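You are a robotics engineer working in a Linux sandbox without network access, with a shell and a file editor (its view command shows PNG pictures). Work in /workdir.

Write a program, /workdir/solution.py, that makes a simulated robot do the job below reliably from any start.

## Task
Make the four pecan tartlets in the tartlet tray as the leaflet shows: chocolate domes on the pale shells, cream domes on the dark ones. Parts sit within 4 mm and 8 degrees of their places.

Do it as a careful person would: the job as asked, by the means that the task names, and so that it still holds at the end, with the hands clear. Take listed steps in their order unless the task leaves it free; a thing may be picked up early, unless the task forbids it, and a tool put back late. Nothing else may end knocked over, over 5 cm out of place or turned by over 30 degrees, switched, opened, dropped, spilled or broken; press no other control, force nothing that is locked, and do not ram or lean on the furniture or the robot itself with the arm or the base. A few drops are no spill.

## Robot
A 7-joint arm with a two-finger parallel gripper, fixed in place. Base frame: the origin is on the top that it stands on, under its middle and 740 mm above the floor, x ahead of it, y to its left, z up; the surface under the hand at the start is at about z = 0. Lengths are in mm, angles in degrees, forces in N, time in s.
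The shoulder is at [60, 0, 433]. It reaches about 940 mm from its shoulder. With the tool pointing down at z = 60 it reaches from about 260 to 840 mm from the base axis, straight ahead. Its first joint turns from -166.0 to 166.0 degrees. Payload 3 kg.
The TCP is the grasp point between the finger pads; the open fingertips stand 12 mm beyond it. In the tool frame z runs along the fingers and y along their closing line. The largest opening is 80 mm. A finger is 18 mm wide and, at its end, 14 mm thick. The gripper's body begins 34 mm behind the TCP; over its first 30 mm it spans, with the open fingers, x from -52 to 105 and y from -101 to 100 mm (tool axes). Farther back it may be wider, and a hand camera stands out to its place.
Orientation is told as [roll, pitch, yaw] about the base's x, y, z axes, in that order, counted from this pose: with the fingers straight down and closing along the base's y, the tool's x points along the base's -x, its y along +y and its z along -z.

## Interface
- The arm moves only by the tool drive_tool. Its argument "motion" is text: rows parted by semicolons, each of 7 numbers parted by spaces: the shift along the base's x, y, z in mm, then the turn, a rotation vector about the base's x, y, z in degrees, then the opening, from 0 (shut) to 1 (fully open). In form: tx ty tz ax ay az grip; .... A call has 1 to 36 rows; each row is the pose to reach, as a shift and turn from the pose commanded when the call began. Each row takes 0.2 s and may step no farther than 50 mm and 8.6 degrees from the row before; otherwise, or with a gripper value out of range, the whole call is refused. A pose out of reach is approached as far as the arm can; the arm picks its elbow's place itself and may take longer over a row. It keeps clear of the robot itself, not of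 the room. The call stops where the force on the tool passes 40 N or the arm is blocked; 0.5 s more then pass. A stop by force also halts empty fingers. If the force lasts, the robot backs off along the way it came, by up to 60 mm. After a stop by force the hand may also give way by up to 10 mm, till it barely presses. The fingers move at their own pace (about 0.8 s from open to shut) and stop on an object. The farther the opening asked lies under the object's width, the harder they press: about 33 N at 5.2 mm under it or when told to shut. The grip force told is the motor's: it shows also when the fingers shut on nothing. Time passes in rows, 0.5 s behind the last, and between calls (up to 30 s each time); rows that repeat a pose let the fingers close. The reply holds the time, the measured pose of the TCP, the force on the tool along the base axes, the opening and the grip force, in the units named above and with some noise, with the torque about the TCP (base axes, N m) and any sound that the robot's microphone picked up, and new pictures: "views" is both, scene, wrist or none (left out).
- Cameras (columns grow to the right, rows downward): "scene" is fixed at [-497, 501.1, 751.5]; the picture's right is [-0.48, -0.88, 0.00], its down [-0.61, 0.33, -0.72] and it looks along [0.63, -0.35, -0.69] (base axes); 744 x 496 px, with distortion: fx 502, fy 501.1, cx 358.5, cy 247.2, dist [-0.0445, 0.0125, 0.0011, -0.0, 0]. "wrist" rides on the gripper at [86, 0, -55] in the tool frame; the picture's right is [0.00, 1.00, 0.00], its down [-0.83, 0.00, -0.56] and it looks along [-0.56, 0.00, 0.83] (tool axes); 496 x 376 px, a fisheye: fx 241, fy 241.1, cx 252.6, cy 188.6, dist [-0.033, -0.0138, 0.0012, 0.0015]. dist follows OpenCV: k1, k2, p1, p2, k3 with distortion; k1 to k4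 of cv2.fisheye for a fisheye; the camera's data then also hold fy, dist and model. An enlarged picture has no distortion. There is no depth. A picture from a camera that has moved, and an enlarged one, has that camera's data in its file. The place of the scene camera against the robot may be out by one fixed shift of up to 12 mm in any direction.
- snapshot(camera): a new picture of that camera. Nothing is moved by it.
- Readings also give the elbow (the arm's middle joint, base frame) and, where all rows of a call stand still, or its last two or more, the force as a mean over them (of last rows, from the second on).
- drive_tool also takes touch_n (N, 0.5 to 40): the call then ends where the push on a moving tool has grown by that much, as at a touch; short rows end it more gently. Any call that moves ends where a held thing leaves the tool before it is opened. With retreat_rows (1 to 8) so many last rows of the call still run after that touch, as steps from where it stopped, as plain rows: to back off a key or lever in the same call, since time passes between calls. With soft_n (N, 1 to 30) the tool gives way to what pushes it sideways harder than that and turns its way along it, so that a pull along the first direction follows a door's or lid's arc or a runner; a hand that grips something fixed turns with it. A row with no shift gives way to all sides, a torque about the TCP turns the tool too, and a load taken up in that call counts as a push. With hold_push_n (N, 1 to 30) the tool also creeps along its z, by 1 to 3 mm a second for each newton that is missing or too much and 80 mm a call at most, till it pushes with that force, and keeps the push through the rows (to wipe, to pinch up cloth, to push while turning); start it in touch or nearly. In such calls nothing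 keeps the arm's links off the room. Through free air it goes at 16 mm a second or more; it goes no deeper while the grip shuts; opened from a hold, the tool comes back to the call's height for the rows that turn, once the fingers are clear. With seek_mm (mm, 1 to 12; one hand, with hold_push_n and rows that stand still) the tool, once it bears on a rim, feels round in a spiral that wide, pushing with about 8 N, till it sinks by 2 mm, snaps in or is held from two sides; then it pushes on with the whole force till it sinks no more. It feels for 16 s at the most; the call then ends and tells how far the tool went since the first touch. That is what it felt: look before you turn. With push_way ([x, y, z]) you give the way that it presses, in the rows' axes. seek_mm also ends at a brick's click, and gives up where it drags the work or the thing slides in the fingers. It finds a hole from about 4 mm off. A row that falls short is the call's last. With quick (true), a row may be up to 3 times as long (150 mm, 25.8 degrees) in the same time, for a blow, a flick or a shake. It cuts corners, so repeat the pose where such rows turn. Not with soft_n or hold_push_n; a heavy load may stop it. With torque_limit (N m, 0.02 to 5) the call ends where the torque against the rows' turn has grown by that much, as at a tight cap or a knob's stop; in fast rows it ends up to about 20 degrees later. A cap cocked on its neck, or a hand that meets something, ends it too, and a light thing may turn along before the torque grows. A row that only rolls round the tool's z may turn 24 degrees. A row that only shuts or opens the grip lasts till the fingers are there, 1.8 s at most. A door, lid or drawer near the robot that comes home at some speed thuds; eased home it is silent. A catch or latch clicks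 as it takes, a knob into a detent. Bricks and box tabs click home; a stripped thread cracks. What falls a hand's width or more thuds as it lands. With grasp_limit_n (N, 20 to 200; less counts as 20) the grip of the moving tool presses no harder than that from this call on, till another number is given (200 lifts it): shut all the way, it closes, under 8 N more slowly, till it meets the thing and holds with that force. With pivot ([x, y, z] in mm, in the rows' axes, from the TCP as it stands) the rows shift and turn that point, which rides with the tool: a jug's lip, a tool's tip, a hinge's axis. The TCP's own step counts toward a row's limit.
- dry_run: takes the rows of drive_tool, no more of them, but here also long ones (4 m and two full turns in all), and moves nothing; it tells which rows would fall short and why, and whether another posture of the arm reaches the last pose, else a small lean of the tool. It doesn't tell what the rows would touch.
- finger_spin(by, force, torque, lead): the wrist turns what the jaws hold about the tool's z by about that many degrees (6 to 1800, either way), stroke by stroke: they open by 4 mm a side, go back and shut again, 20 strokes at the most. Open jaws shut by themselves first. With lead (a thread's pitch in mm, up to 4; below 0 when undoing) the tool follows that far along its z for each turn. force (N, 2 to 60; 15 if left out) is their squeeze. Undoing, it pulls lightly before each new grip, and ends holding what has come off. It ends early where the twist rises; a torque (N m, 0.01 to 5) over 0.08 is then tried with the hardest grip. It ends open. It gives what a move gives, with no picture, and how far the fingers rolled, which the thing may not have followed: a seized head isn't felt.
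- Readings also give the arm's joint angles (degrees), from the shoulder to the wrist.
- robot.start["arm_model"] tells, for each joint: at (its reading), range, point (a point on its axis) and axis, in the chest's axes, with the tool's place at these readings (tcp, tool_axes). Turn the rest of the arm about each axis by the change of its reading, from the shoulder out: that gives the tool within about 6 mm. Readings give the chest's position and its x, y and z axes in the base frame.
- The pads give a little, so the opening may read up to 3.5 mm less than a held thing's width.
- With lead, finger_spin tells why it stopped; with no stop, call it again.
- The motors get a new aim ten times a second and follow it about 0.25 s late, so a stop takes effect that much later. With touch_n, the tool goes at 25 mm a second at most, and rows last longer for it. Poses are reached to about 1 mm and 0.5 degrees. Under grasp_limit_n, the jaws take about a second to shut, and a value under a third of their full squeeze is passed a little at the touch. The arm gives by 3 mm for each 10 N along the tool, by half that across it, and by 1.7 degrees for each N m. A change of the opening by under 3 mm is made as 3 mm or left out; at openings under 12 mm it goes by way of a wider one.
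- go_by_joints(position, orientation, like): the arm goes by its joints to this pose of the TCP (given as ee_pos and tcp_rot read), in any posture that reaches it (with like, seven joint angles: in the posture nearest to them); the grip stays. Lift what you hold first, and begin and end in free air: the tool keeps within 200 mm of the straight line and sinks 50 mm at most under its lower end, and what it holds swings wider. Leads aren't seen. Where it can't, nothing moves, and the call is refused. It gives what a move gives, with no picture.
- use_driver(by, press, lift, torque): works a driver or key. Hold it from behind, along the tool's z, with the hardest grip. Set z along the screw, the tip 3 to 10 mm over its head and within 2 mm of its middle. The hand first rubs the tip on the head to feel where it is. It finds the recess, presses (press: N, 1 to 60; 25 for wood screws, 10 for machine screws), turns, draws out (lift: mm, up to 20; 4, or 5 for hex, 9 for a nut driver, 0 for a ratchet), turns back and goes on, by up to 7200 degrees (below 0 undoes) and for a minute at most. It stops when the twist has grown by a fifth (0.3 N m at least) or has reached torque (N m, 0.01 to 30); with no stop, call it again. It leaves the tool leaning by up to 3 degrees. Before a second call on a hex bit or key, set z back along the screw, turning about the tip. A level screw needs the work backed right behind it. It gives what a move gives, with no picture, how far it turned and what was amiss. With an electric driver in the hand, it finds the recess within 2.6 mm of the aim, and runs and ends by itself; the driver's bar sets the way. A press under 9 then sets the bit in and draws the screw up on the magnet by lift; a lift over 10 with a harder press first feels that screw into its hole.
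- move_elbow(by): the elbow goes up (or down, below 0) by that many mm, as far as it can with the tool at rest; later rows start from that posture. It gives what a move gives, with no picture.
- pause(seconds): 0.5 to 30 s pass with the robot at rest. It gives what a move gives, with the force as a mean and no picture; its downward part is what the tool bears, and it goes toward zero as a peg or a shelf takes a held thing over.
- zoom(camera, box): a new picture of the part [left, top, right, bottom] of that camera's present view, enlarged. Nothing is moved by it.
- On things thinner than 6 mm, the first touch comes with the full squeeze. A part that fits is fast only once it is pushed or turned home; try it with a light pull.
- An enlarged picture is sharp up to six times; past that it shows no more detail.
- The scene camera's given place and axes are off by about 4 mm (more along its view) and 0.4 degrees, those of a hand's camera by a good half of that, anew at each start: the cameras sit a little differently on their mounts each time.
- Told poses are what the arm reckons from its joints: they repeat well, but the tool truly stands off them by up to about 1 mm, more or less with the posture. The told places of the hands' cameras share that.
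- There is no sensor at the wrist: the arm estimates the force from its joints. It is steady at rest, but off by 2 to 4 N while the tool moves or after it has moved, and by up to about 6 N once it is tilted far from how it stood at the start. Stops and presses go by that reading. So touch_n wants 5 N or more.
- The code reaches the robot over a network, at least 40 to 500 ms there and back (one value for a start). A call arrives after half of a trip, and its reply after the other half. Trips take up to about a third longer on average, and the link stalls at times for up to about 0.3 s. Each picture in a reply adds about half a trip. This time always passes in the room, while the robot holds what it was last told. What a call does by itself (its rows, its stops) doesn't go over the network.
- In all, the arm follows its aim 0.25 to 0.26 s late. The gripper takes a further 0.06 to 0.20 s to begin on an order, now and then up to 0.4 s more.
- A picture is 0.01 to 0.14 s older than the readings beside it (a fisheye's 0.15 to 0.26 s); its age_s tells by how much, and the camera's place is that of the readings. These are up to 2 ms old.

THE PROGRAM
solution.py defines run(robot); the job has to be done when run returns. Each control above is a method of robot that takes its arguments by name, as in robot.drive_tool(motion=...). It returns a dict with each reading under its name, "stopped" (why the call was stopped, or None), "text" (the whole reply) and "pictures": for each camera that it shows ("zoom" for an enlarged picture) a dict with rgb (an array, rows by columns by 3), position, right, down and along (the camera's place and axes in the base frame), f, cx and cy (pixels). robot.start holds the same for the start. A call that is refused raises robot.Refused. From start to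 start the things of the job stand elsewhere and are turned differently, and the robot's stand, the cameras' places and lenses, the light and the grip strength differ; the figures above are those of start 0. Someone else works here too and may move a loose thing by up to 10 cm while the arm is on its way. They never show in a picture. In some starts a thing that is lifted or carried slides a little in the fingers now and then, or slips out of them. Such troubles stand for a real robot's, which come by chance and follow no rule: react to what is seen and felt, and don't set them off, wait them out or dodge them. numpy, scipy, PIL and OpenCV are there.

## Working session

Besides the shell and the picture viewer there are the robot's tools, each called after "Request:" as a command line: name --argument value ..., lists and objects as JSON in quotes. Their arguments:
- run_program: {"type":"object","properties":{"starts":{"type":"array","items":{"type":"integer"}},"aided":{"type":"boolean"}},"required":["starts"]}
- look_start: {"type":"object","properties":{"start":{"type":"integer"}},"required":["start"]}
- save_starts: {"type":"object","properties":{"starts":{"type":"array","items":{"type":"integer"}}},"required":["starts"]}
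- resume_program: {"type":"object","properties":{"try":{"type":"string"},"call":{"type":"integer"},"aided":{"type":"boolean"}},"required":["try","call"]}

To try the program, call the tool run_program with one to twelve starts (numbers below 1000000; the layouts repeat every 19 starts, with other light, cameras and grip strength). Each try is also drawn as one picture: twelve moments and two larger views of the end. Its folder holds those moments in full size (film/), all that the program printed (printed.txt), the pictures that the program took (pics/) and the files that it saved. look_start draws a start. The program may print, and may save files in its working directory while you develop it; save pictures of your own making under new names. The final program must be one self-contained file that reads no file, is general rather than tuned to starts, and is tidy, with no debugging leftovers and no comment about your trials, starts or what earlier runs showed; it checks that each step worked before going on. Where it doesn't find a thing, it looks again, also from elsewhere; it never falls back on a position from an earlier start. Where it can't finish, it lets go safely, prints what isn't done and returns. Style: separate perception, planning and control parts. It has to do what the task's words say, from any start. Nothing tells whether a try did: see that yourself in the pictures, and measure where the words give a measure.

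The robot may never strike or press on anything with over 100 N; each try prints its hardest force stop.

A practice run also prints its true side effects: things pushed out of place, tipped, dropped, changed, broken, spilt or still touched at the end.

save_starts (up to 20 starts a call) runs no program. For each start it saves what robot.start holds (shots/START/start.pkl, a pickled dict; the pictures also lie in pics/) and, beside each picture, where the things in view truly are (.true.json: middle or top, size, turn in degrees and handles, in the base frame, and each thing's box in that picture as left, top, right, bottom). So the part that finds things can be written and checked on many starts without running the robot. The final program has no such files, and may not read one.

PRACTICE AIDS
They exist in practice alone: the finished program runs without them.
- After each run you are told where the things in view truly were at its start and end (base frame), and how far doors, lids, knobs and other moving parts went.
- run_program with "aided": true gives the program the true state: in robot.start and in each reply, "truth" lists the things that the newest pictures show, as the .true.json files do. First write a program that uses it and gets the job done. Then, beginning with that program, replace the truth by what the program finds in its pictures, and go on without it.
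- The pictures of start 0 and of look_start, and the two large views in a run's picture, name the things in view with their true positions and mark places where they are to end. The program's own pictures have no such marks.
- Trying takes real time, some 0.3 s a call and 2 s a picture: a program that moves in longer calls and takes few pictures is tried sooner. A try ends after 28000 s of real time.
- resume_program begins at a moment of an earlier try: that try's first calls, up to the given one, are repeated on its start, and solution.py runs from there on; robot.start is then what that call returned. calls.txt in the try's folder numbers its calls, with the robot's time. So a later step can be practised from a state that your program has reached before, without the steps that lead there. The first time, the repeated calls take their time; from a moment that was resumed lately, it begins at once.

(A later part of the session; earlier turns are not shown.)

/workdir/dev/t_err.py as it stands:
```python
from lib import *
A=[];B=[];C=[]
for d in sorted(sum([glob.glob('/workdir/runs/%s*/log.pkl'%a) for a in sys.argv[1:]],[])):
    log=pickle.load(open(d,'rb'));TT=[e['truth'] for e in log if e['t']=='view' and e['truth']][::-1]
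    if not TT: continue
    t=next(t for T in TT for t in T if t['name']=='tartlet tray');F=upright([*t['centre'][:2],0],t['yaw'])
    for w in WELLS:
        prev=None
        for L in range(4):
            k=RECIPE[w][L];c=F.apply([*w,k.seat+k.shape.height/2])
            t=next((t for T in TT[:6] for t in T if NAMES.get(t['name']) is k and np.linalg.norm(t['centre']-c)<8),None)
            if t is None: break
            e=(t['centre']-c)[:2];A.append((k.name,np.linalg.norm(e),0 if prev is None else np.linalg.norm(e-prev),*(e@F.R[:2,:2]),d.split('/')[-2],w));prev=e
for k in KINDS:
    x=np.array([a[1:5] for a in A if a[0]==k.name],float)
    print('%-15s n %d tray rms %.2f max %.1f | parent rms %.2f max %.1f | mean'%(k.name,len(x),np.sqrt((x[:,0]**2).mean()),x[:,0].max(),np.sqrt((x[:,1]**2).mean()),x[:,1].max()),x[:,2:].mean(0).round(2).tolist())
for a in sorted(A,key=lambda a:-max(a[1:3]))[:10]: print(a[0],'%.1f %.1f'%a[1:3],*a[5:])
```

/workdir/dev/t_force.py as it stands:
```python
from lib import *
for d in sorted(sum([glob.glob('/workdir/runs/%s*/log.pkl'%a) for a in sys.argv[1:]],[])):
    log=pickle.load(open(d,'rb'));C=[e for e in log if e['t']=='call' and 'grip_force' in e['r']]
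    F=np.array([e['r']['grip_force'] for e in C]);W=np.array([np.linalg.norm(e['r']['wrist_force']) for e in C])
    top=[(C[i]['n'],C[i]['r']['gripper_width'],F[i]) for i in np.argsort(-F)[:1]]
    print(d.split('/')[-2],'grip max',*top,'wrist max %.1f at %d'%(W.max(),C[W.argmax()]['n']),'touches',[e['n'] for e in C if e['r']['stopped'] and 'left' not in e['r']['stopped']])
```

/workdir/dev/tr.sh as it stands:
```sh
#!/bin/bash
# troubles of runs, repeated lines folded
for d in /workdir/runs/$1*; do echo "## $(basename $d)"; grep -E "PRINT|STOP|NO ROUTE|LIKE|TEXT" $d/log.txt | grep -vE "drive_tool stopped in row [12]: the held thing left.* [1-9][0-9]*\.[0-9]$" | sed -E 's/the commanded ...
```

Request:
run_program --starts '[29,30,31,32,33,35,36,37,38,39]' --aided true

```text
start 29: the program ran to its end; ended at 750 s after 604 calls; force stops 0; side effects: none; picture: runs/042_start29/film.png
truly, at the start (base frame, mm): tartlet tray middle [441.0, -290.0, 8.0], turned 0.0 degrees; plain tartlet shell middle [696.0, -25.0, 10.0], turned -49.0 degrees; pecan filling disc middle [614.0, -405.0, 8.0], turned -11.0 degrees; chocolate dome middle [448.0, -117.0, 9.0], turned 1.0 degrees; pecan half middle [250.0, -188.0, 19.0], turned -175.0 degrees; cocoa tartlet shell middle [777.0, -415.0, 10.0], turned 77.0 degrees; pecan filling disc middle [690.0, -226.0, 14.0], turned -140.0 degrees; bourbon cream dome middle [296.0, -336.0, 13.0], turned -167.0 degrees; pecan half middle [175.0, -188.0, 19.0], turned 177.0 degrees; cocoa tartlet shell middle [796.0, -296.0, 16.0], turned 126.0 degrees; pecan filling disc middle [593.0, -299.0, 14.0], turned 72.0 degrees; bourbon cream dome middle [160.0, -396.0, 9.0], turned 153.0 degrees; pecan half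 middle [100.0, -189.0, 19.0], turned -175.0 degrees; plain tartlet shell middle [597.0, -72.0, 10.0], turned 48.0 degrees; pecan filling disc middle [625.0, -508.0, 8.0], turned -132.0 degrees; chocolate dome middle [44.0, -420.0, 9.0], turned 32.0 degrees
truly, at the end (base frame, mm): tartlet tray middle [441.0, -290.0, 8.0], turned 0.0 degrees; plain tartlet shell middle [487.0, -233.0, 17.0], turned -116.0 degrees; pecan filling disc middle [396.0, -323.0, 19.0], turned 55.0 degrees; chocolate dome middle [396.0, -321.0, 35.0], turned -68.0 degrees; pecan half middle [397.0, -233.0, 49.0], turned 180.0 degrees; cocoa tartlet shell middle [396.0, -233.0, 17.0], turned -161.0 degrees; pecan filling disc middle [487.0, -234.0, 19.0], turned -93.0 degrees; bourbon cream dome middle [398.0, -233.0, 35.0], turned 168.0 degrees; pecan half middle [396.0, -322.0, 49.0], turned 179.0 degrees; cocoa tartlet shell middle [486.0, -323.0, 17.0], turned 13.0 degrees; pecan filling disc middle [397.0, -232.0, 19.0], turned 131.0 degrees; bourbon cream dome middle [486.0, -323.0, 35.0], turned 142.0 degrees; pecan half middle [488.0, -234.0, 49.0], turned -180.0 degrees; plain tartlet shell middle [397.0, -323.0, 17.0], turned 64.0 degrees; pecan filling disc middle [487.0, -323.0, 19.0], turned -27.0 degrees; chocolate dome middle [487.0, -234.0, 35.0], turned 128.0 degrees
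TRUE 1.0 1.4 1.4 1.0 | 2.2 1.0 1.0 1.4 | 2.2 1.0 3.0 1.0 | 1.4y0 2.0y0 2.0y1 -
calls 604 real 411 cpu 43 layers [4, 4, 4, 4] troubles 1

start 30: the program ran to its end; ended at 938 s after 601 calls; force stops 0; side effects: none; picture: runs/042_start30/film.png
truly, at the start (base frame, mm): tartlet tray middle [302.0, 135.0, 8.0], turned -97.0 degrees; plain tartlet shell middle [98.0, 446.0, 10.0], turned -25.0 degrees; pecan filling disc middle [358.0, 547.0, 13.0], turned -41.0 degrees; chocolate dome middle [359.0, -47.0, 14.0], turned -164.0 degrees; pecan half middle [215.0, -58.0, 19.0], turned -86.0 degrees; cocoa tartlet shell middle [416.0, 330.0, 10.0], turned 147.0 degrees; pecan filling disc middle [266.0, 610.0, 12.0], turned -9.0 degrees; bourbon cream dome middle [392.0, -161.0, 9.0], turned 40.0 degrees; pecan half middle [215.0, -133.0, 19.0], turned -94.0 degrees; cocoa tartlet shell middle [411.0, 430.0, 10.0], turned -126.0 degrees; pecan filling disc middle [119.0, 244.0, 8.0], turned -150.0 degrees; bourbon cream dome middle [251.0, -398.0, 9.0], turned -126.0 degrees; pecan half middle [215.0, -207.0, 19.0], turned -86.0 degrees; plain tartlet shell middle [244.0, 487.0, 16.0], turned 66.0 degrees; pecan filling disc middle [280.0, 338.0, 14.0], turned -169.0 degrees; chocolate dome middle [306.0, -191.0, 15.0], turned -1.0 degrees
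truly, at the end (base frame, mm): tartlet tray middle [302.0, 135.0, 8.0], turned -97.0 degrees; plain tartlet shell middle [352.0, 84.0, 17.0], turned 43.0 degrees; pecan filling disc middle [353.0, 84.0, 19.0], turned -147.0 degrees; chocolate dome middle [276.0, 183.0, 35.0], turned 33.0 degrees; pecan half middle [264.0, 95.0, 49.0], turned -97.0 degrees; cocoa tartlet shell middle [263.0, 95.0, 17.0], turned 101.0 degrees; pecan filling disc middle [364.0, 174.0, 19.0], turned 54.0 degrees; bourbon cream dome middle [265.0, 95.0, 35.0], turned -92.0 degrees; pecan half middle [275.0, 183.0, 49.0], turned -96.0 degrees; cocoa tartlet shell middle [363.0, 172.0, 17.0], turned -86.0 degrees; pecan filling disc middle [274.0, 184.0, 19.0], turned -177.0 degrees; bourbon cream dome middle [365.0, 173.0, 35.0], turned 109.0 degrees; pecan half middle [353.0, 84.0, 49.0], turned 83.0 degrees; plain tartlet shell middle [272.0, 183.0, 17.0], turned 32.0 degrees; pecan filling disc middle [264.0, 95.0, 19.0], turned 85.0 degrees; chocolate dome middle [351.0, 84.0, 35.0], turned 19.0 degrees
TRUE 0.8 0.5 1.9 0.6 | 1.5 1.0 0.3 1.3 | 1.9 1.2 2.4 2.3 | - 1.0y0 1.5y1 1.3y0
calls 601 real 460 cpu 46 layers [4, 4, 4, 4] troubles 0

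start 31: the program ran to its end; ended at 825 s after 599 calls; force stops 0; side effects: none; picture: runs/042_start31/film.png
truly, at the start (base frame, mm): tartlet tray middle [272.0, 176.0, 8.0], turned -89.0 degrees; plain tartlet shell middle [254.0, 410.0, 16.0], turned 5.0 degrees; pecan filling disc middle [363.0, 462.0, 12.0], turned 167.0 degrees; chocolate dome middle [381.0, 22.0, 9.0], turned -14.0 degrees; pecan half middle [215.0, -8.0, 19.0], turned -86.0 degrees; cocoa tartlet shell middle [253.0, 324.0, 16.0], turned -97.0 degrees; pecan filling disc middle [300.0, 644.0, 14.0], turned -92.0 degrees; bourbon cream dome middle [399.0, -194.0, 9.0], turned 4.0 degrees; pecan half middle [215.0, -83.0, 19.0], turned -94.0 degrees; bourbon cream dome middle [306.0, 2.0, 15.0], turned -104.0 degrees; pecan half middle [215.0, -157.0, 19.0], turned -86.0 degrees; plain tartlet shell middle [396.0, 323.0, 10.0], turned 174.0 degrees; pecan filling disc middle [447.0, 446.0, 8.0], turned -108.0 degrees; chocolate dome middle [242.0, -347.0, 9.0], turned 20.0 degrees; pecan half middle [215.0, -232.0, 19.0], turned -94.0 degrees; leaflet middle [559.0, 155.0, 133.0], turned -86.0 degrees
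truly, at the end (base frame, mm): tartlet tray middle [272.0, 176.0, 8.0], turned -89.0 degrees; plain tartlet shell middle [328.0, 131.0, 17.0], turned 16.0 degrees; pecan filling disc middle [238.0, 130.0, 19.0], turned 163.0 degrees; chocolate dome middle [236.0, 221.0, 35.0], turned -33.0 degrees; pecan half middle [236.0, 221.0, 49.0], turned -89.0 degrees; cocoa tartlet shell middle [238.0, 131.0, 17.0], turned -48.0 degrees; pecan filling disc middle [328.0, 132.0, 19.0], turned -18.0 degrees; bourbon cream dome middle [328.0, 222.0, 35.0], turned 179.0 degrees; pecan half middle [238.0, 130.0, 49.0], turned -89.0 degrees; cocoa tartlet shell middle [327.0, 221.0, 17.0], turned 42.0 degrees; pecan filling disc middle [236.0, 221.0, 19.0], turned -107.0 degrees; bourbon cream dome middle [238.0, 130.0, 35.0], turned -84.0 degrees; pecan half middle [327.0, 221.0, 49.0], turned 91.0 degrees; plain tartlet shell middle [236.0, 220.0, 17.0], turned -37.0 degrees; pecan filling disc middle [328.0, 222.0, 19.0], turned -168.0 degrees; chocolate dome middle [329.0, 133.0, 35.0], turned 103.0 degrees
TRUE 1.0 1.3 1.3 1.0 | 0.8 0.8 1.4 0.9 | 0.8 1.0 1.4 0.9 | 1.0y0 18.0y0 1.4y0 0.9y0
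calls 599 real 434 cpu 46 layers [4, 4, 4, 4] troubles 0

start 32: the program ran to its end; ended at 847 s after 656 calls; force stops 0; side effects: none; picture: runs/042_start32/film.png
truly, at the start (base frame, mm): tartlet tray middle [347.0, -21.0, 8.0], turned -140.0 degrees; plain tartlet shell middle [588.0, 358.0, 15.0], turned -35.0 degrees; pecan filling disc middle [718.0, 371.0, 8.0], turned -28.0 degrees; chocolate dome middle [126.0, -397.0, 12.0], turned -48.0 degrees; pecan half middle [182.0, -122.0, 19.0], turned -131.0 degrees; cocoa tartlet shell middle [534.0, 239.0, 16.0], turned -118.0 degrees; pecan filling disc middle [481.0, 69.0, 14.0], turned -81.0 degrees; bourbon cream dome middle [284.0, -165.0, 15.0], turned 90.0 degrees; pecan half middle [129.0, -175.0, 19.0], turned -139.0 degrees; cocoa tartlet shell middle [412.0, 164.0, 16.0], turned 37.0 degrees; pecan filling disc middle [588.0, 29.0, 8.0], turned 165.0 degrees; bourbon cream dome middle [290.0, -277.0, 9.0], turned 99.0 degrees; pecan half middle [76.0, -228.0, 19.0], turned -131.0 degrees; plain tartlet shell middle [708.0, 99.0, 10.0], turned 47.0 degrees; pecan filling disc middle [658.0, 237.0, 14.0], turned 133.0 degrees; chocolate dome middle [36.0, -466.0, 9.0], turned -155.0 degrees
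truly, at the end (base frame, mm): tartlet tray middle [347.0, -21.0, 8.0], turned -140.0 degrees; plain tartlet shell middle [360.0, 34.0, 17.0], turned 25.0 degrees; pecan filling disc middle [417.0, -36.0, 19.0], turned 36.0 degrees; chocolate dome middle [346.0, -94.0, 35.0], turned 78.0 degrees; pecan half middle [289.0, -24.0, 49.0], turned -141.0 degrees; cocoa tartlet shell middle [417.0, -34.0, 17.0], turned -146.0 degrees; pecan filling disc middle [291.0, -24.0, 19.0], turned -132.0 degrees; bourbon cream dome middle [291.0, -24.0, 35.0], turned 93.0 degrees; pecan half middle [347.0, -94.0, 49.0], turned -141.0 degrees; cocoa tartlet shell middle [290.0, -25.0, 17.0], turned -6.0 degrees; pecan filling disc middle [349.0, -94.0, 19.0], turned 166.0 degrees; bourbon cream dome middle [417.0, -34.0, 35.0], turned 81.0 degrees; pecan half middle [361.0, 34.0, 49.0], turned 38.0 degrees; plain tartlet shell middle [348.0, -93.0, 17.0], turned -67.0 degrees; pecan filling disc middle [360.0, 33.0, 19.0], turned -121.0 degrees; chocolate dome middle [360.0, 34.0, 35.0], turned 125.0 degrees
TRUE 1.1 0.6 0.4 1.3 | 1.1 1.3 1.0 0.3 | 1.1 2.8 0.4 0.3 | - 1.9y1 1.4y2 1.7y1
calls 656 real 468 cpu 54 layers [4, 4, 4, 4] troubles 1

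start 33: the program ran to its end; ended at 800 s after 609 calls; force stops 0; side effects: none; picture: runs/042_start33/film.png
truly, at the start (base frame, mm): tartlet tray middle [328.0, 3.0, 8.0], turned -141.0 degrees; plain tartlet shell middle [590.0, 395.0, 16.0], turned 143.0 degrees; pecan filling disc middle [645.0, 127.0, 8.0], turned -57.0 degrees; chocolate dome middle [126.0, -389.0, 13.0], turned -110.0 degrees; pecan half middle [182.0, -122.0, 19.0], turned -131.0 degrees; cocoa tartlet shell middle [535.0, -24.0, 10.0], turned 143.0 degrees; pecan filling disc middle [346.0, 351.0, 8.0], turned 113.0 degrees; bourbon cream dome middle [-44.0, -402.0, 9.0], turned -2.0 degrees; pecan half middle [129.0, -175.0, 19.0], turned -139.0 degrees; cocoa tartlet shell middle [316.0, 225.0, 13.0], turned -68.0 degrees; pecan filling disc middle [645.0, 320.0, 14.0], turned 74.0 degrees; plain tartlet shell middle [552.0, 304.0, 16.0], turned 131.0 degrees; pecan filling disc middle [525.0, 208.0, 14.0], turned 134.0 degrees; chocolate dome middle [342.0, -246.0, 9.0], turned 68.0 degrees; leaflet middle [629.0, -189.0, 133.0], turned -141.0 degrees; shell board middle [520.0, 253.0, 3.0], turned -138.0 degrees
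truly, at the end (base frame, mm): tartlet tray middle [328.0, 3.0, 8.0], turned -141.0 degrees; plain tartlet shell middle [340.0, 56.0, 17.0], turned 36.0 degrees; pecan filling disc middle [327.0, -69.0, 19.0], turned -103.0 degrees; chocolate dome middle [341.0, 55.0, 35.0], turned 105.0 degrees; pecan half middle [270.0, 1.0, 49.0], turned -141.0 degrees; cocoa tartlet shell middle [270.0, 1.0, 17.0], turned -100.0 degrees; pecan filling disc middle [341.0, 56.0, 19.0], turned -114.0 degrees; bourbon cream dome middle [398.0, -13.0, 35.0], turned 145.0 degrees; pecan half middle [327.0, -69.0, 49.0], turned -141.0 degrees; cocoa tartlet shell middle [398.0, -13.0, 17.0], turned 3.0 degrees; pecan filling disc middle [398.0, -13.0, 19.0], turned 148.0 degrees; bourbon cream dome middle [270.0, 1.0, 35.0], turned 160.0 degrees; pecan half middle [341.0, 56.0, 49.0], turned 39.0 degrees; plain tartlet shell middle [327.0, -69.0, 17.0], turned -82.0 degrees; pecan filling disc middle [271.0, 1.0, 19.0], turned -49.0 degrees; chocolate dome middle [327.0, -69.0, 35.0], turned 158.0 degrees
TRUE 0.8 1.3 2.3 1.6 | 0.8 1.3 1.8 0.6 | 0.8 1.3 2.8 1.6 | 19.1y0 1.3y0 1.8y0 1.6y0
calls 609 real 436 cpu 46 layers [4, 4, 4, 4] troubles 0

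start 35: the program ran to its end; ended at 1164 s after 946 calls; force stops 0; side effects: none; picture: runs/042_start35/film.png
truly, at the start (base frame, mm): tartlet tray middle [232.0, 123.0, 8.0], turned -87.0 degrees; plain tartlet shell middle [279.0, 280.0, 16.0], turned 178.0 degrees; pecan filling disc middle [149.0, 546.0, 11.0], turned -17.0 degrees; chocolate dome middle [360.0, -28.0, 12.0], turned 167.0 degrees; pecan half middle [202.0, -69.0, 19.0], turned -88.0 degrees; cocoa tartlet shell middle [215.0, 459.0, 16.0], turned 26.0 degrees; pecan filling disc middle [47.0, 573.0, 8.0], turned -153.0 degrees; bourbon cream dome middle [429.0, 9.0, 9.0], turned 17.0 degrees; pecan half middle [200.0, -144.0, 19.0], turned -96.0 degrees; cocoa tartlet shell middle [108.0, 374.0, 10.0], turned 101.0 degrees; pecan filling disc middle [432.0, 536.0, 8.0], turned 153.0 degrees; bourbon cream dome middle [262.0, -375.0, 12.0], turned 166.0 degrees; pecan half middle [198.0, -218.0, 19.0], turned -88.0 degrees; plain tartlet shell middle [432.0, 657.0, 10.0], turned -102.0 degrees; pecan filling disc middle [429.0, 163.0, 8.0], turned 36.0 degrees; chocolate dome middle [439.0, -178.0, 9.0], turned 118.0 degrees
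truly, at the end (base frame, mm): tartlet tray middle [232.0, 123.0, 8.0], turned -87.0 degrees; plain tartlet shell middle [196.0, 166.0, 17.0], turned -119.0 degrees; pecan filling disc middle [200.0, 77.0, 19.0], turned -18.0 degrees; chocolate dome middle [194.0, 167.0, 35.0], turned 129.0 degrees; pecan half middle [195.0, 167.0, 49.0], turned -88.0 degrees; cocoa tartlet shell middle [285.0, 170.0, 17.0], turned -1.0 degrees; pecan filling disc middle [288.0, 81.0, 19.0], turned -12.0 degrees; bourbon cream dome middle [200.0, 77.0, 35.0], turned -117.0 degrees; pecan half middle [199.0, 78.0, 49.0], turned -88.0 degrees; cocoa tartlet shell middle [200.0, 77.0, 17.0], turned 131.0 degrees; pecan filling disc middle [285.0, 171.0, 19.0], turned 126.0 degrees; bourbon cream dome middle [286.0, 172.0, 35.0], turned -97.0 degrees; pecan half middle [285.0, 171.0, 49.0], turned 93.0 degrees; plain tartlet shell middle [289.0, 81.0, 17.0], turned -41.0 degrees; pecan filling disc middle [195.0, 167.0, 19.0], turned -92.0 degrees; chocolate dome middle [289.0, 81.0, 35.0], turned -60.0 degrees
TRUE 1.0 1.3 0.3 0.8 | 0.6 2.3 1.1 0.8 | 1.2 1.3 1.9 0.8 | 0.6y0 19.0y0 1.1y1 2.2y1
calls 946 real 603 cpu 67 layers [4, 4, 4, 4] troubles 7

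start 36: the program ran to its end; ended at 884 s after 709 calls; force stops 0; side effects: none; picture: runs/042_start36/film.png
truly, at the start (base frame, mm): tartlet tray middle [222.0, 132.0, 8.0], turned -93.0 degrees; plain tartlet shell middle [12.0, 403.0, 10.0], turned 37.0 degrees; pecan filling disc middle [242.0, 554.0, 14.0], turned 144.0 degrees; chocolate dome middle [255.0, -17.0, 15.0], turned -44.0 degrees; cocoa tartlet shell middle [54.0, 519.0, 10.0], turned -42.0 degrees; pecan filling disc middle [368.0, 420.0, 11.0], turned -133.0 degrees; bourbon cream dome middle [399.0, -91.0, 9.0], turned 122.0 degrees; cocoa tartlet shell middle [439.0, 571.0, 10.0], turned 77.0 degrees; pecan filling disc middle [360.0, 692.0, 8.0], turned 166.0 degrees; bourbon cream dome middle [434.0, -208.0, 9.0], turned 43.0 degrees; plain tartlet shell middle [258.0, 437.0, 16.0], turned -139.0 degrees; pecan filling disc middle [357.0, 290.0, 13.0], turned -144.0 degrees; pecan half middle [211.0, -275.0, 19.0], turned -90.0 degrees; garnish board middle [249.0, -161.0, 7.0], turned -86.0 degrees
truly, at the end (base frame, mm): tartlet tray middle [222.0, 132.0, 8.0], turned -93.0 degrees; plain tartlet shell middle [275.0, 84.0, 17.0], turned -121.0 degrees; pecan filling disc middle [275.0, 83.0, 19.0], turned 89.0 degrees; chocolate dome middle [190.0, 178.0, 35.0], turned -32.0 degrees; pecan half middle [185.0, 89.0, 49.0], turned -93.0 degrees; cocoa tartlet shell middle [185.0, 89.0, 17.0], turned -160.0 degrees; pecan filling disc middle [189.0, 178.0, 19.0], turned -119.0 degrees; bourbon cream dome middle [186.0, 90.0, 35.0], turned 127.0 degrees; pecan half middle [190.0, 178.0, 49.0], turned -93.0 degrees; cocoa tartlet shell middle [280.0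, 175.0, 17.0], turned -45.0 degrees; pecan filling disc middle [279.0, 175.0, 19.0], turned -122.0 degrees; bourbon cream dome middle [279.0, 175.0, 35.0], turned -150.0 degrees; pecan half middle [277.0, 85.0, 49.0], turned 87.0 degrees; plain tartlet shell middle [189.0, 178.0, 17.0], turned -179.0 degrees; pecan filling disc middle [185.0, 89.0, 19.0], turned 31.0 degrees; chocolate dome middle [275.0, 85.0, 35.0], turned -139.0 degrees
TRUE 1.0 0.6 1.6 0.7 | 1.6 1.3 1.6 0.7 | 1.6 1.0 0.8 1.2 | 19.0y0 1.7y0 0.8y0 0.7y0
calls 709 real 497 cpu 56 layers [4, 4, 4, 4] troubles 5

start 37: the program ran to its end; ended at 796 s after 618 calls; force stops 0; side effects: none; picture: runs/042_start37/film.png
truly, at the start (base frame, mm): tartlet tray middle [363.0, -52.0, 8.0], turned -134.0 degrees; plain tartlet shell middle [627.0, 39.0, 10.0], turned -175.0 degrees; pecan filling disc middle [705.0, 402.0, 8.0], turned -162.0 degrees; chocolate dome middle [250.0, -266.0, 13.0], turned 1.0 degrees; pecan half middle [182.0, -122.0, 19.0], turned -131.0 degrees; cocoa tartlet shell middle [395.0, 314.0, 10.0], turned 81.0 degrees; pecan filling disc middle [711.0, 206.0, 13.0], turned 1.0 degrees; bourbon cream dome middle [209.0, -354.0, 9.0], turned -88.0 degrees; pecan half middle [129.0, -175.0, 19.0], turned -139.0 degrees; cocoa tartlet shell middle [269.0, 86.0, 10.0], turned -16.0 degrees; pecan filling disc middle [510.0, 202.0, 14.0], turned 25.0 degrees; bourbon cream dome middle [-99.0, -348.0, 9.0], turned -123.0 degrees; pecan half middle [76.0, -228.0, 19.0], turned -131.0 degrees; plain tartlet shell middle [604.0, 345.0, 16.0], turned 149.0 degrees; pecan filling disc middle [551.0, -14.0, 8.0], turned 22.0 degrees; chocolate dome middle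 [69.0, -339.0, 15.0], turned 163.0 degrees
truly, at the end (base frame, mm): tartlet tray middle [363.0, -52.0, 8.0], turned -134.0 degrees; plain tartlet shell middle [371.0, 3.0, 17.0], turned -121.0 degrees; pecan filling disc middle [436.0, -59.0, 19.0], turned -114.0 degrees; chocolate dome middle [370.0, 2.0, 35.0], turned 170.0 degrees; pecan half middle [308.0, -62.0, 49.0], turned -134.0 degrees; cocoa tartlet shell middle [435.0, -59.0, 17.0], turned 109.0 degrees; pecan filling disc middle [373.0, -124.0, 19.0], turned -149.0 degrees; bourbon cream dome middle [308.0, -63.0, 35.0], turned 67.0 degrees; pecan half middle [371.0, 2.0, 49.0], turned -133.0 degrees; cocoa tartlet shell middle [308.0, -62.0, 17.0], turned -29.0 degrees; pecan filling disc middle [370.0, 3.0, 19.0], turned 45.0 degrees; bourbon cream dome middle [435.0, -60.0, 35.0], turned -125.0 degrees; pecan half middle [373.0, -124.0, 49.0], turned -134.0 degrees; plain tartlet shell middle [373.0, -124.0, 17.0], turned 52.0 degrees; pecan filling disc middle [308.0, -62.0, 19.0], turned -124.0 degrees; chocolate dome middle [373.0, -125.0, 35.0], turned -141.0 degrees
TRUE 0.7 1.2 1.6 1.4 | 1.5 1.2 1.0 1.4 | 1.5 2.0 2.0 2.4 | - 1.2y0 2.3y1 1.4y0
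calls 618 real 433 cpu 47 layers [4, 4, 4, 4] troubles 0

start 38: the program ran to its end; ended at 736 s after 620 calls; force stops 0; side effects: none; picture: runs/042_start38/film.png
truly, at the start (base frame, mm): tartlet tray middle [256.0, 146.0, 8.0], turned -51.0 degrees; plain tartlet shell middle [-115.0, 433.0, 16.0], turned 69.0 degrees; pecan filling disc middle [60.0, 332.0, 14.0], turned 178.0 degrees; chocolate dome middle [381.0, -283.0, 9.0], turned -136.0 degrees; pecan half middle [319.0, -69.0, 19.0], turned -39.0 degrees; cocoa tartlet shell middle [153.0, 541.0, 10.0], turned 39.0 degrees; pecan filling disc middle [-6.0, 405.0, 14.0], turned 42.0 degrees; bourbon cream dome middle [496.0, 90.0, 9.0], turned -2.0 degrees; pecan half middle [374.0, -120.0, 19.0], turned -47.0 degrees; cocoa tartlet shell middle [227.0, 342.0, 10.0], turned 117.0 degrees; bourbon cream dome middle [608.0, -165.0, 15.0], turned 64.0 degrees; pecan half middle [429.0, -171.0, 19.0], turned -39.0 degrees; plain tartlet shell middle [89.0, 479.0, 10.0], turned 74.0 degrees; chocolate dome middle [449.0, -37.0, 15.0], turned -144.0 degrees; pecan half middle [483.0, -222.0, 19.0], turned -47.0 degrees; leaflet middle [474.0, 352.0, 133.0], turned -49.0 degrees
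truly, at the end (base frame, mm): tartlet tray middle [256.0, 146.0, 8.0], turned -51.0 degrees; plain tartlet shell middle [327.0, 145.0, 17.0], turned -143.0 degrees; pecan filling disc middle [326.0, 145.0, 19.0], turned 157.0 degrees; chocolate dome middle [327.0, 146.0, 35.0], turned -50.0 degrees; pecan half middle [199.0, 161.0, 49.0], turned -51.0 degrees; cocoa tartlet shell middle [272.0, 217.0, 17.0], turned 51.0 degrees; pecan filling disc middle [256.0, 89.0, 19.0], turned -137.0 degrees; bourbon cream dome middle [257.0, 90.0, 35.0], turned 127.0 degrees; pecan half middle [256.0, 90.0, 49.0], turned -52.0 degrees; cocoa tartlet shell middle [257.0, 89.0, 17.0], turned -9.0 degrees; pecan filling disc middle [272.0, 217.0, 19.0], turned 69.0 degrees; bourbon cream dome middle [272.0, 219.0, 35.0], turned -103.0 degrees; pecan half middle [272.0, 217.0, 49.0], turned -51.0 degrees; plain tartlet shell middle [200.0, 160.0, 17.0], turned 41.0 degrees; pecan filling disc middle [201.0, 160.0, 19.0], turned 64.0 degrees; chocolate dome middle [200.0, 160.0, 35.0], turned -23.0 degrees
TRUE 1.1 1.5 1.3 1.1 | 1.1 2.2 0.5 2.0 | 2.9 0.9 1.3 1.0 | 1.1y0 18.0y0 2.7y0 1.9y1
calls 620 real 439 cpu 49 layers [4, 4, 4, 4] troubles 1

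start 39: the program ran to its end; ended at 1054 s after 686 calls; force stops 0; side effects: none; picture: runs/042_start39/film.png
truly, at the start (base frame, mm): tartlet tray middle [328.0, 3.0, 8.0], turned -130.0 degrees; plain tartlet shell middle [641.0, 267.0, 16.0], turned 43.0 degrees; pecan filling disc middle [809.0, 275.0, 8.0], turned -113.0 degrees; chocolate dome middle [77.0, -459.0, 12.0], turned 165.0 degrees; pecan half middle [153.0, -146.0, 19.0], turned -129.0 degrees; cocoa tartlet shell middle [349.0, 248.0, 10.0], turned 0.0 degrees; pecan filling disc middle [416.0, 353.0, 8.0], turned -152.0 degrees; bourbon cream dome middle [279.0, -237.0, 12.0], turned 28.0 degrees; pecan half middle [102.0, -201.0, 19.0], turned -137.0 degrees; cocoa tartlet shell middle [477.0, 115.0, 16.0], turned -104.0 degrees; pecan filling disc middle [579.0, -14.0, 8.0], turned -148.0 degrees; bourbon cream dome middle [216.0, -297.0, 13.0], turned 92.0 degrees; pecan half middle [52.0, -256.0, 19.0], turned -129.0 degrees; plain tartlet shell middle [536.0, 223.0, 16.0], turned 38.0 degrees; pecan filling disc middle [600.0, 173.0, 14.0], turned 171.0 degrees; chocolate dome middle [95.0, -341.0, 15.0], turned 57.0 degrees
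truly, at the end (base frame, mm): tartlet tray middle [328.0, 3.0, 8.0], turned -130.0 degrees; plain tartlet shell middle [341.0, -67.0, 17.0], turned 128.0 degrees; pecan filling disc middle [400.0, 2.0, 19.0], turned -120.0 degrees; chocolate dome middle [341.0, -68.0, 35.0], turned 19.0 degrees; pecan half middle [272.0, -10.0, 49.0], turned -130.0 degrees; cocoa tartlet shell middle [400.0, 1.0, 17.0], turned -107.0 degrees; pecan filling disc middle [342.0, -67.0, 19.0], turned 11.0 degrees; bourbon cream dome middle [272.0, -10.0, 35.0], turned -146.0 degrees; pecan half middle [332.0, 60.0, 49.0], turned -130.0 degrees; cocoa tartlet shell middle [272.0, -10.0, 17.0], turned -80.0 degrees; pecan filling disc middle [273.0, -10.0, 19.0], turned 57.0 degrees; bourbon cream dome middle [400.0, 1.0, 35.0], turned 143.0 degrees; pecan half middle [341.0, -69.0, 49.0], turned -131.0 degrees; plain tartlet shell middle [330.0, 59.0, 17.0], turned -139.0 degrees; pecan filling disc middle [332.0, 59.0, 19.0], turned 152.0 degrees; chocolate dome middle [332.0, 58.0, 35.0], turned 85.0 degrees
TRUE 0.5 1.1 0.9 1.1 | 0.6 0.5 1.2 0.4 | 0.5 1.1 1.7 1.1 | - 1.8y1 1.3y0 1.1y0
calls 686 real 522 cpu 53 layers [4, 4, 4, 4] troubles 2
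```

```bash
cd /workdir; dev/tr.sh 042 130 14 | grep -v LIKE; cd dev; python t_force.py 042; python t_err.py 042
```

```text
## 042_start29
[221] PRINT a filling disc is not where it was seen
## 042_start30
## 042_start31
[261] STOP go_by_joints the held thing left the tool; [383.1, 343.4, 61.8] [-1.0, 1.5, -1.5] 1.6
## 042_start32
[530] PRINT a pecan half sits 3.1 mm and 1 degrees off its place
## 042_start33

## 042_start35
[387] PRINT a chocolate dome sits 5.2 mm and 0 degrees off its place
[425] PRINT a chocolate dome sits 3.3 mm and 0 degrees off its place
[463] PRINT a chocolate dome sits 3.4 mm and 0 degrees off its place
[501] PRINT a chocolate dome sits 3.6 mm and 0 degrees off its place
[617] PRINT a cream dome sits 3.1 mm and 0 degrees off its place
[723] PRINT a pecan half sits 3.5 mm and 0 degrees off its place
[768] PRINT a pecan half sits 3.3 mm and 0 degrees off its place
## 042_start36
[474] PRINT the tray is not where it was (+3)
[653] PRINT a pecan half slipped out of the fingers
## 042_start37
## 042_start38
[228] STOP go_by_joints the held thing left the tool; [108.7, 325.6, 66.6] [-4.4, 1.3, 0.2] 0.0
[232] PRINT a filling disc slipped out of the fingers
## 042_start39
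[40] PRINT the views of the tray do not agree
[346] PRINT a filling disc slipped out of the fingers
042_start29 grip max (400, 41.6, np.float64(5.1)) wrist max 3.3 at 531 touches []
042_start30 grip max (509, 31.3, np.float64(3.9)) wrist max 2.8 at 423 touches []
042_start31 grip max (529, 19.1, np.float64(4.5)) wrist max 5.2 at 236 touches []
042_start32 grip max (627, 19.2, np.float64(3.9)) wrist max 5.1 at 518 touches []
042_start33 grip max (516, 31.2, np.float64(3.7)) wrist max 3.1 at 35 touches []
042_start35 grip max (366, 40.9, np.float64(4.2)) wrist max 4.9 at 709 touches []
042_start36 grip max (549, 31.5, np.float64(3.3)) wrist max 4.2 at 623 touches []
042_start37 grip max (483, 31.2, np.float64(4.1)) wrist max 6.4 at 526 touches []
042_start38 grip max (402, 40.7, np.float64(3.4)) wrist max 4.6 at 228 touches []
042_start39 grip max (131, 55.2, np.float64(3.4)) wrist max 4.5 at 485 touches []
pale shell      n 20 tray rms 1.29 max 2.3 | parent rms 0.00 max 0.0 | mean [0.43, -0.3]
dark shell      n 20 tray rms 1.02 max 1.6 | parent rms 0.00 max 0.0 | mean [0.2, 0.0]
filling disc    n 40 tray rms 1.25 max 2.3 | parent rms 1.13 max 2.2 | mean [0.05, 0.09]
cream dome      n 20 tray rms 1.52 max 2.9 | parent rms 1.14 max 2.0 | mean [-0.03, 0.46]
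chocolate dome  n 20 tray rms 1.72 max 3.0 | parent rms 1.43 max 3.0 | mean [0.29, 0.16]
pecan half      n 30 tray rms 1.55 max 2.7 | parent rms 1.21 max 2.0 | mean [0.15, 0.17]
chocolate dome 3.0 2.0 042_start29 (-45, -34)
chocolate dome 2.8 3.0 042_start32 (45, 56)
cream dome 2.9 2.0 042_start38 (-45, 56)
chocolate dome 2.8 1.0 042_start33 (-45, -34)
pecan half 2.7 1.4 042_start38 (-45, -34)
chocolate dome 2.4 2.2 042_start30 (-45, -34)
cream dome 2.4 1.0 042_start37 (45, -34)
pale shell 2.3 0.0 042_start33 (-45, -34)
pecan half 2.3 1.0 042_start37 (-45, -34)
cream dome 2.3 1.0 042_start30 (45, -34)
```

```bash
cd /workdir; awk -F'[][]' '($2>=355 && $2<=545) || ($2>=600 && $2<=620)|| ($2>=700 && $2<=810)' runs/042_start35/log.txt | grep -E "inspect|watch_load|PRINT|tray|seatings|grasps" | cut -c1-165 | head -70
```

```text
[365] watch_load 1 sup 0.83/0.83 at [359.9 -28.3  39.1] tilt 6.0 d 2.3/6.0 err [ 0.8 -0.2  1.1] T 10  F3.9
[365] seatings [195.9 167.4  26. ] 25 [  39   35  -14  156 -100  -14  -56] cost 0.9
[371] watch_load 1 sup 0.90/0.90 at [195.1 168.5  46.9] tilt 7.4 d 0.2/1.6 err [ 1.  -0.1  0.8] T 10  F3.6
[372] tray sup 0.99 share 0.24 [230.6 122.8   0.2] -87.5
[382] tray sup 1.00 share 0.56 [231.5 123.4  -0.4] -87.4
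[383] inspect 1 sup 0.92/0.92 at [191.5 169.8  27.3] tilt 3.1 d 2.6/3.1 err [-0.2  1.2  1.3] T 0  off [-3.5 -3.6  1.3]  chocolate dome (-45, -34) 
[386] tray sup 1.00 share 0.44 [231.8 123.4  -0.5] -87.4
[387] inspect 2 sup 0.82/0.79 at [191.2 170.2  28. ] tilt 4.4 d 3.4/4.4 err [-0.1  1.3  2. ] T 0  off [-3.6 -3.8  2. ]  chocolate dome (-45, -34) 
[387] PRINT a chocolate dome sits 5.2 mm and 0 degrees off its place
[393] == grasps chocolate dome [193. 170.  26.] 206 [ 30  35  -6 159 -89  -9 -68] lean 15 w 42 cost 3.9
[406] watch_load 1 sup 0.93/0.93 at [192.8 169.9  44.9] tilt 0.8 d 0.4/0.6 err [-0.1  0.8  0.9] T 0  F1.4
[406] seatings [195.5 167.7  26. ] 28 [ 37  36 -12 156 -97 -13 -60] cost 1.3
[409] watch_load 1 sup 0.89/0.89 at [195.  168.4  44.9] tilt 0.8 d 0.2/0.1 err [0.1 0.3 0.9] T 0  F1.9
[410] tray sup 1.00 share 0.24 [230.8 122.8   0.3] -87.5
[420] tray sup 1.00 share 0.56 [231.4 123.4  -0.5] -87.4
[421] inspect 1 sup 1.00/1.00 at [192.3 167.6  27.3] tilt 2.8 d 2.5/2.8 err [-0.5  1.   1.3] T 0  off [-1.2 -2.9  1.3]  chocolate dome (-45, -34) 
[424] tray sup 1.00 share 0.44 [231.7 123.6  -0.3] -87.4
[425] inspect 2 sup 1.00/1.00 at [192.1 167.9  28.1] tilt 3.4 d 3.2/3.4 err [-0.4  1.1  2.1] T 0  off [-1.3 -3.1  2.1]  chocolate dome (-45, -34) 
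[425] PRINT a chocolate dome sits 3.3 mm and 0 degrees off its place
[431] == grasps chocolate dome [193. 167.  26.] 206 [ 27  34  -4 159 -89  -7 -70] lean 15 w 42 cost 3.9
[444] watch_load 1 sup 0.91/0.91 at [193.4 166.2  44.1] tilt 0.9 d 0.3/0.7 err [0.5 0.1 0.1] T 0  F1.2
[444] seatings [195.5 167.8  26. ] 29 [  39   36  -13  155 -100  -14  -55] cost 1.4
[447] watch_load 1 sup 0.90/0.90 at [195.4 168.1  45.3] tilt 0.9 d 0.2/0.0 err [ 0.5 -0.   0.3] T 0  F1.1
[448] tray sup 0.96 share 0.23 [230.8 122.6   0.2] -87.5
[458] tray sup 1.00 share 0.56 [231.6 123.4  -0.6] -87.4
[459] inspect 1 sup 1.00/1.00 at [192.4 167.7  27.1] tilt 3.0 d 2.3/3.0 err [-0.3  1.1  1.1] T 0  off [-1.4 -2.8  1.1]  chocolate dome (-45, -34) 
[462] tray sup 1.00 share 0.44 [232.  123.3  -0.5] -87.4
[463] inspect 2 sup 1.00/1.00 at [192.4 168.   27.8] tilt 3.3 d 2.8/3.3 err [-0.1  1.1  1.8] T 0  off [-1.5 -3.1  1.8]  chocolate dome (-45, -34) 
[463] PRINT a chocolate dome sits 3.4 mm and 0 degrees off its place
[469] == grasps chocolate dome [194. 168.  26.] 205 [ 28  34  -5 159 -89  -8 -70] lean 15 w 42 cost 3.9
[482] watch_load 1 sup 0.95/0.95 at [193.5 167.7  44.3] tilt 0.8 d 0.3/0.6 err [0.6 0.6 0.3] T 0  F1.6
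[482] seatings [195.8 167.5  26. ] 28 [ 38  36 -13 156 -98 -14 -58] cost 1.3
[485] watch_load 1 sup 0.91/0.91 at [195.4 167.9  45. ] tilt 0.8 d 0.1/0.1 err [0.6 0.8 0. ] T 0  F1.6
[486] tray sup 0.96 share 0.23 [230.7 122.8   0.1] -87.5
[496] tray sup 1.00 share 0.56 [231.6 123.6  -0.6] -87.4
[497] inspect 1 sup 1.00/1.00 at [192.9 168.8  27.4] tilt 3.1 d 2.7/3.1 err [0.  1.2 1.4] T 0  off [-2.4 -2.4  1.4]  chocolate dome (-45, -34) 
[500] tray sup 1.00 share 0.44 [231.7 123.3  -0.3] -87.4
[501] inspect 2 sup 1.00/1.00 at [192.9 169.1  27.4] tilt 0.4 d 2.8/0.4 err [-0.   1.1  1.4] T 0  off [-2.4 -2.6  1.4]  chocolate dome (-45, -34) 
[501] PRINT a chocolate dome sits 3.6 mm and 0 degrees off its place
[507] == grasps chocolate dome [194. 168.  26.] 205 [ 31  35  -7 158 -90  -9 -68] lean 15 w 42 cost 3.9
[525] watch_load 1 sup 0.94/0.94 at [193.1 168.4  44.6] tilt 0.8 d 0.3/0.7 err [0.2 0.3 0.6] T 0  F3.4
[525] seatings [195.4 167.5  26. ] 28 [ 38  36 -13 155 -99 -14 -57] cost 1.3
[528] watch_load 1 sup 0.96/0.96 at [194.9 167.4  45.6] tilt 0.9 d 0.1/0.1 err [0.  0.3 0.6] T 0  F3.9
[529] tray sup 0.96 share 0.23 [230.8 122.6   0.5] -87.5
[539] tray sup 1.00 share 0.56 [231.5 123.4  -0.4] -87.4
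[540] inspect 1 sup 1.00/1.00 at [193.5 168.4  27.2] tilt 1.9 d 2.5/1.9 err [-0.4  1.7  1.2] T 0  off [-1.9 -1.8  1.2]  chocolate dome (-45, -34) 
[544] == grasps cream dome [429.  10.   0.] 11 [ 31  38 -20 156   0 -21  58] lean 15 w 42 cost 4.3
[603] watch_load 1 sup 0.77/0.77 at [284.1 171.7  45.5] tilt 2.6 d 0.2/1.0 err [-0.5 -0.4  0.5] T 1  F2.3
[604] tray sup 1.00 share 0.13 [231.8 122.9   0.2] -87.4
[612] tray sup 1.00 share 0.37 [232.1 123.   -0.1] -87.4
[613] inspect 1 sup 1.00/1.00 at [284.8 173.6  27.5] tilt 0.4 d 2.0/0.4 err [-0.3  0.6  1.5] T 0  off [-3.1 -1.1  1.5]  cream dome (-45, 56) 
[616] tray sup 1.00 share 0.32 [232.3 123.4  -0.4] -87.4
[617] inspect 2 sup 1.00/1.00 at [285.1 173.8  25.6] tilt 1.8 d 1.6/1.8 err [-0.2  0.7 -0.4] T 0  off [-2.8 -1.3 -0.4]  cream dome (-45, 56) 
[617] PRINT a cream dome sits 3.1 mm and 0 degrees off its place
[704] watch_load 1 sup 1.00/1.00 at [203.2 -69.8  41. ] tilt 1.3 d 0.3/1.2 err [ 1.3  0.2 -0. ] T 0 dyaw 0.5 F0.8
[704] seatings [195.  167.7  44. ] 9 [  35   34   -6  149 -130  -13  -23] cost 1.4
[708] tray sup 1.00 share 0.24 [231.5 122.8   0. ] -87.5
[718] tray sup 1.00 share 0.56 [231.4 123.5  -0.6] -87.4
[719] inspect 1 sup 1.00/1.00 at [193.4 169.3  45. ] tilt 2.5 d 2.3/2.5 err [-0.7  1.4  1. ] T 0 dyaw 0.2 off [-2.6 -2.   1. ] yaw -0.4 pecan half (-45, -34) 
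[722] tray sup 1.00 share 0.44 [231.8 123.6  -0.4] -87.5
[723] inspect 2 sup 0.99/0.98 at [193.4 169.1  44.4] tilt 2.8 d 1.9/2.8 err [-0.8  1.2  0.4] T 0 dyaw 0.4 off [-2.3 -2.6  0.4] yaw -0.2 pecan half (-45, -34) 
[723] PRINT a pecan half sits 3.5 mm and 0 degrees off its place
[729] == grasps pecan half [193. 168.  44.] 64 [ 16  37  34 149 130 -13  93] lean 15 w 32.8 cost 5.8
[749] watch_load 1 sup 1.00/1.00 at [193.1 167.6  61.7] tilt 1.7 d 0.5/1.7 err [ 0.3 -0.4 -0.3] T 0 dyaw 0.7 F3.1
[749] seatings [194.9 168.   44. ] 9 [ 15  38  35 149 131 -14  93] cost 1.6
[753] tray sup 1.00 share 0.24 [231.  122.6   0.2] -87.5
[763] tray sup 1.00 share 0.57 [231.5 123.5  -0.7] -87.4
[764] inspect 1 sup 1.00/1.00 at [193.3 168.8  45.1] tilt 2.4 d 2.1/2.4 err [0.2 1.9 1.1] T 0 dyaw 0.3 off [-2.2 -2.3  1.1] yaw -0.3 pecan half (-45, -34) 
[767] tray sup 1.00 share 0.43 [231.9 123.5  -0.7] -87.4
[768] inspect 2 sup 1.00/0.99 at [193.3 168.6  44.2] tilt 2.8 d 1.7/2.8 err [0.1 1.7 0.2] T 0 dyaw 0.5 off [-1.9 -2.7  0.2] yaw -0.1 pecan half (-45, -34) 
```

```bash
cd /workdir; awk -F'[][]' '($2>=465 && $2<=530)' runs/042_start36/log.txt | cut -c1-150; head -12 runs/042_start39/log.txt | cut -c1-150
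```

```text
[465] REFUSED go_by_joints it found no way there; nothing [290. 144.  91.] [ 46.  24.  -8. 152.  -9.  38. -12.]
[466] REFUSED go_by_joints it found no way there; nothing [208. 186. 104.] [ 79.  20. -16. 160. -27.  34. -29.]
[467] REFUSED go_by_joints it found no way there; nothing [238. 195. 145.] [ 21.  14.  24. 155.  -7.  48. -20.]
[468] REFUSED go_by_joints it found no way there; nothing [296.  74. 106.] [ 53.  21. -24. 159.  -7.  34.   5.]
[469] REFUSED go_by_joints it found no way there; nothing [219. 106. 137.] [ 37.  10.  -1. 165.  -7.  43.  -6.]
[470] REFUSED go_by_joints it found no way there; nothing [204. 122. 138.] [ 38.  10.   4. 166.  -6.  43. -30.]
[474] PRINT the tray is not where it was
[475] watch_load 1 sup 1.00/1.00 at [221.5 251.4 272.6] tilt 31.1 d 0.4/0.7 err [-0.6  0.  -0.7] T 33  F1.5
[475] seatings [279.7 175.8  26. ] 190 [  32   29   -5  160  -45   -3 -134] cost 1.1
[478] watch_load 1 sup 0.75/0.75 at [278.9 176.1  45.3] tilt 2.5 d 0.1/1.1 err [ 0.2 -0.8  0.3] T 0  F1.1
[479] tray sup 0.00 share 0.00 [222.2 133.1   0. ] -92.8
[483] PRINT the tray is not where it was
[484] watch_load 1 sup 0.96/0.96 at [325.  192.9 273. ] tilt 30.9 d 0.2/0.7 err [-0.   0.3 -0.3] T 33  F1.5
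[484] seatings [279.8 175.1  26. ] 190 [  20   30    1  156  -69    1 -115] cost 0.9
[488] watch_load 1 sup 0.78/0.78 at [278.8 174.8  45.3] tilt 2.9 d 0.1/0.8 err [ 0.3 -0.   0.3] T 0  F1.6
[489] tray sup 0.00 share 0.00 [222.1 132.6   0. ] -93.0
[490] REFUSED go_by_joints it found no way there; nothing [290. 143.  91.] [ 46.  24.  -8. 152.  -9.  38. -12.]
[491] REFUSED go_by_joints it found no way there; nothing [237. 194. 145.] [ 21.  14.  24. 155.  -7.  48. -20.]
[492] REFUSED go_by_joints it found no way there; nothing [207. 185. 105.] [ 79.  20. -16. 160. -27.  34. -29.]
[493] REFUSED go_by_joints it found no way there; nothing [295.  73. 107.] [ 52.  21. -24. 159.  -6.  34.   5.]
[494] REFUSED go_by_joints it found no way there; nothing [218. 106. 138.] [ 37.  10.  -0. 165.  -7.  43.  -6.]
[495] REFUSED go_by_joints it found no way there; nothing [203. 122. 139.] [ 38.  10.   4. 166.  -6.  43. -30.]
[499] PRINT the tray is not where it was
[500] watch_load 1 sup 0.98/0.98 at [221.3 253.6 272.4] tilt 31.4 d 2.2/1.4 err [-0.7 -0.7  1.1] T 32  F1.0
[500] seatings [279.9 175.8  26. ] 175 [  31   29   -4  159  -45   -2 -134] cost 1.2
[503] watch_load 1 sup 0.76/0.76 at [279.  175.7  45.2] tilt 2.4 d 0.6/1.3 err [ 1.3 -0.1  0.2] T 1  F1.1
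[504] tray sup 0.00 share 0.00 [222.2 133.2   0. ] -92.9
[508] PRINT the tray is not where it was
[509] watch_load 1 sup 0.94/0.94 at [327.3 194.4 272.2] tilt 30.6 d 0.6/0.4 err [0.3 0.7 0.9] T 32  F1.1
[509] seatings [279.8 175.2  26. ] 175 [  25   30   -2  160  -46   -6 -107] cost 1.2
[513] watch_load 1 sup 0.82/0.82 at [278.5 175.2  44.2] tilt 7.8 d 1.5/5.7 err [ 0.7  0.1 -0.9] T 1  F1.7
[514] tray sup 0.96 share 0.09 [222.2 132.4   0.6] -93.1
[522] tray sup 1.00 share 0.30 [222.1 133.2  -0.5] -92.9
[523] inspect 1 sup 1.00/1.00 at [279.1 176.   27.7] tilt 0.5 d 2.4/0.5 err [0.  1.  1.7] T 0  off [-0.6 -1.3  1.7]  cream dome (-45, 56) 
[527] locate 1 sup 1.00/1.00 at [197.7 -51.7  14.8] tilt 0.1 d 1.5/6.3 err [1.7 0.3 0.8] T 0 dyaw -0.4 
[527] == grasps pecan half [198. -52.  14.] 25 [ -9  41  11 152 130 -13  44] lean 22 w 32.8 cost 5.2
[20] SURVEY tray [329.1   2.8   0. ] -130.2 mount [0. 0. 0.] loose 16
[40] PRINT the views of the tray do not agree
[56] tray sup 1.00 share 1.00 [328.9   4.6  -1.1] -130.4
[56] MOUNT [-0.33, -3.53, 1.94, -0.04, 0.06, 0.37]
[61] locate 1 sup 0.96/0.96 at [477.  113.7   7.5] tilt 1.0 d 4.5/1.0 err [ 0.2 -1.3  1. ] T 0  
[61] == grasps dark shell [477. 114.   6.] 854 [  21   33   -3  139   19   16 -176] lean 8 w 57 cost 2.9
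[64] locate 2 sup 0.98/1.00 at [477.6 112.8   6.4] tilt 0.7 d 1.0/0.7 err [ 0.5 -2.1 -0.1] T 0  
[66] locate 3 sup 0.97/0.98 at [477.7 112.7   6.2] tilt 0.8 d 0.3/0.8 err [ 0.6 -2.1 -0.3] T 0  
[77] GRIP True 56.4>56.0/0.6 55.5>55.8/1.4
[79] watch_load 1 sup 0.86/0.86 at [477.3 112.2  40.4] tilt 1.2 d 0.4/0.9 err [ 0.2 -1.6 -0.1] T 1  F1.2
[79] seatings [273.8  -7.6   7.5] 70 [ 12  33   3 153 125  -3  51] cost 1.5
[84] watch_load 1 sup 0.89/0.89 at [273.8  -7.9  40.4] tilt 1.1 d 0.3/0.3 err [ 1.7 -0.8 -0.1] T 1  F1.1
```

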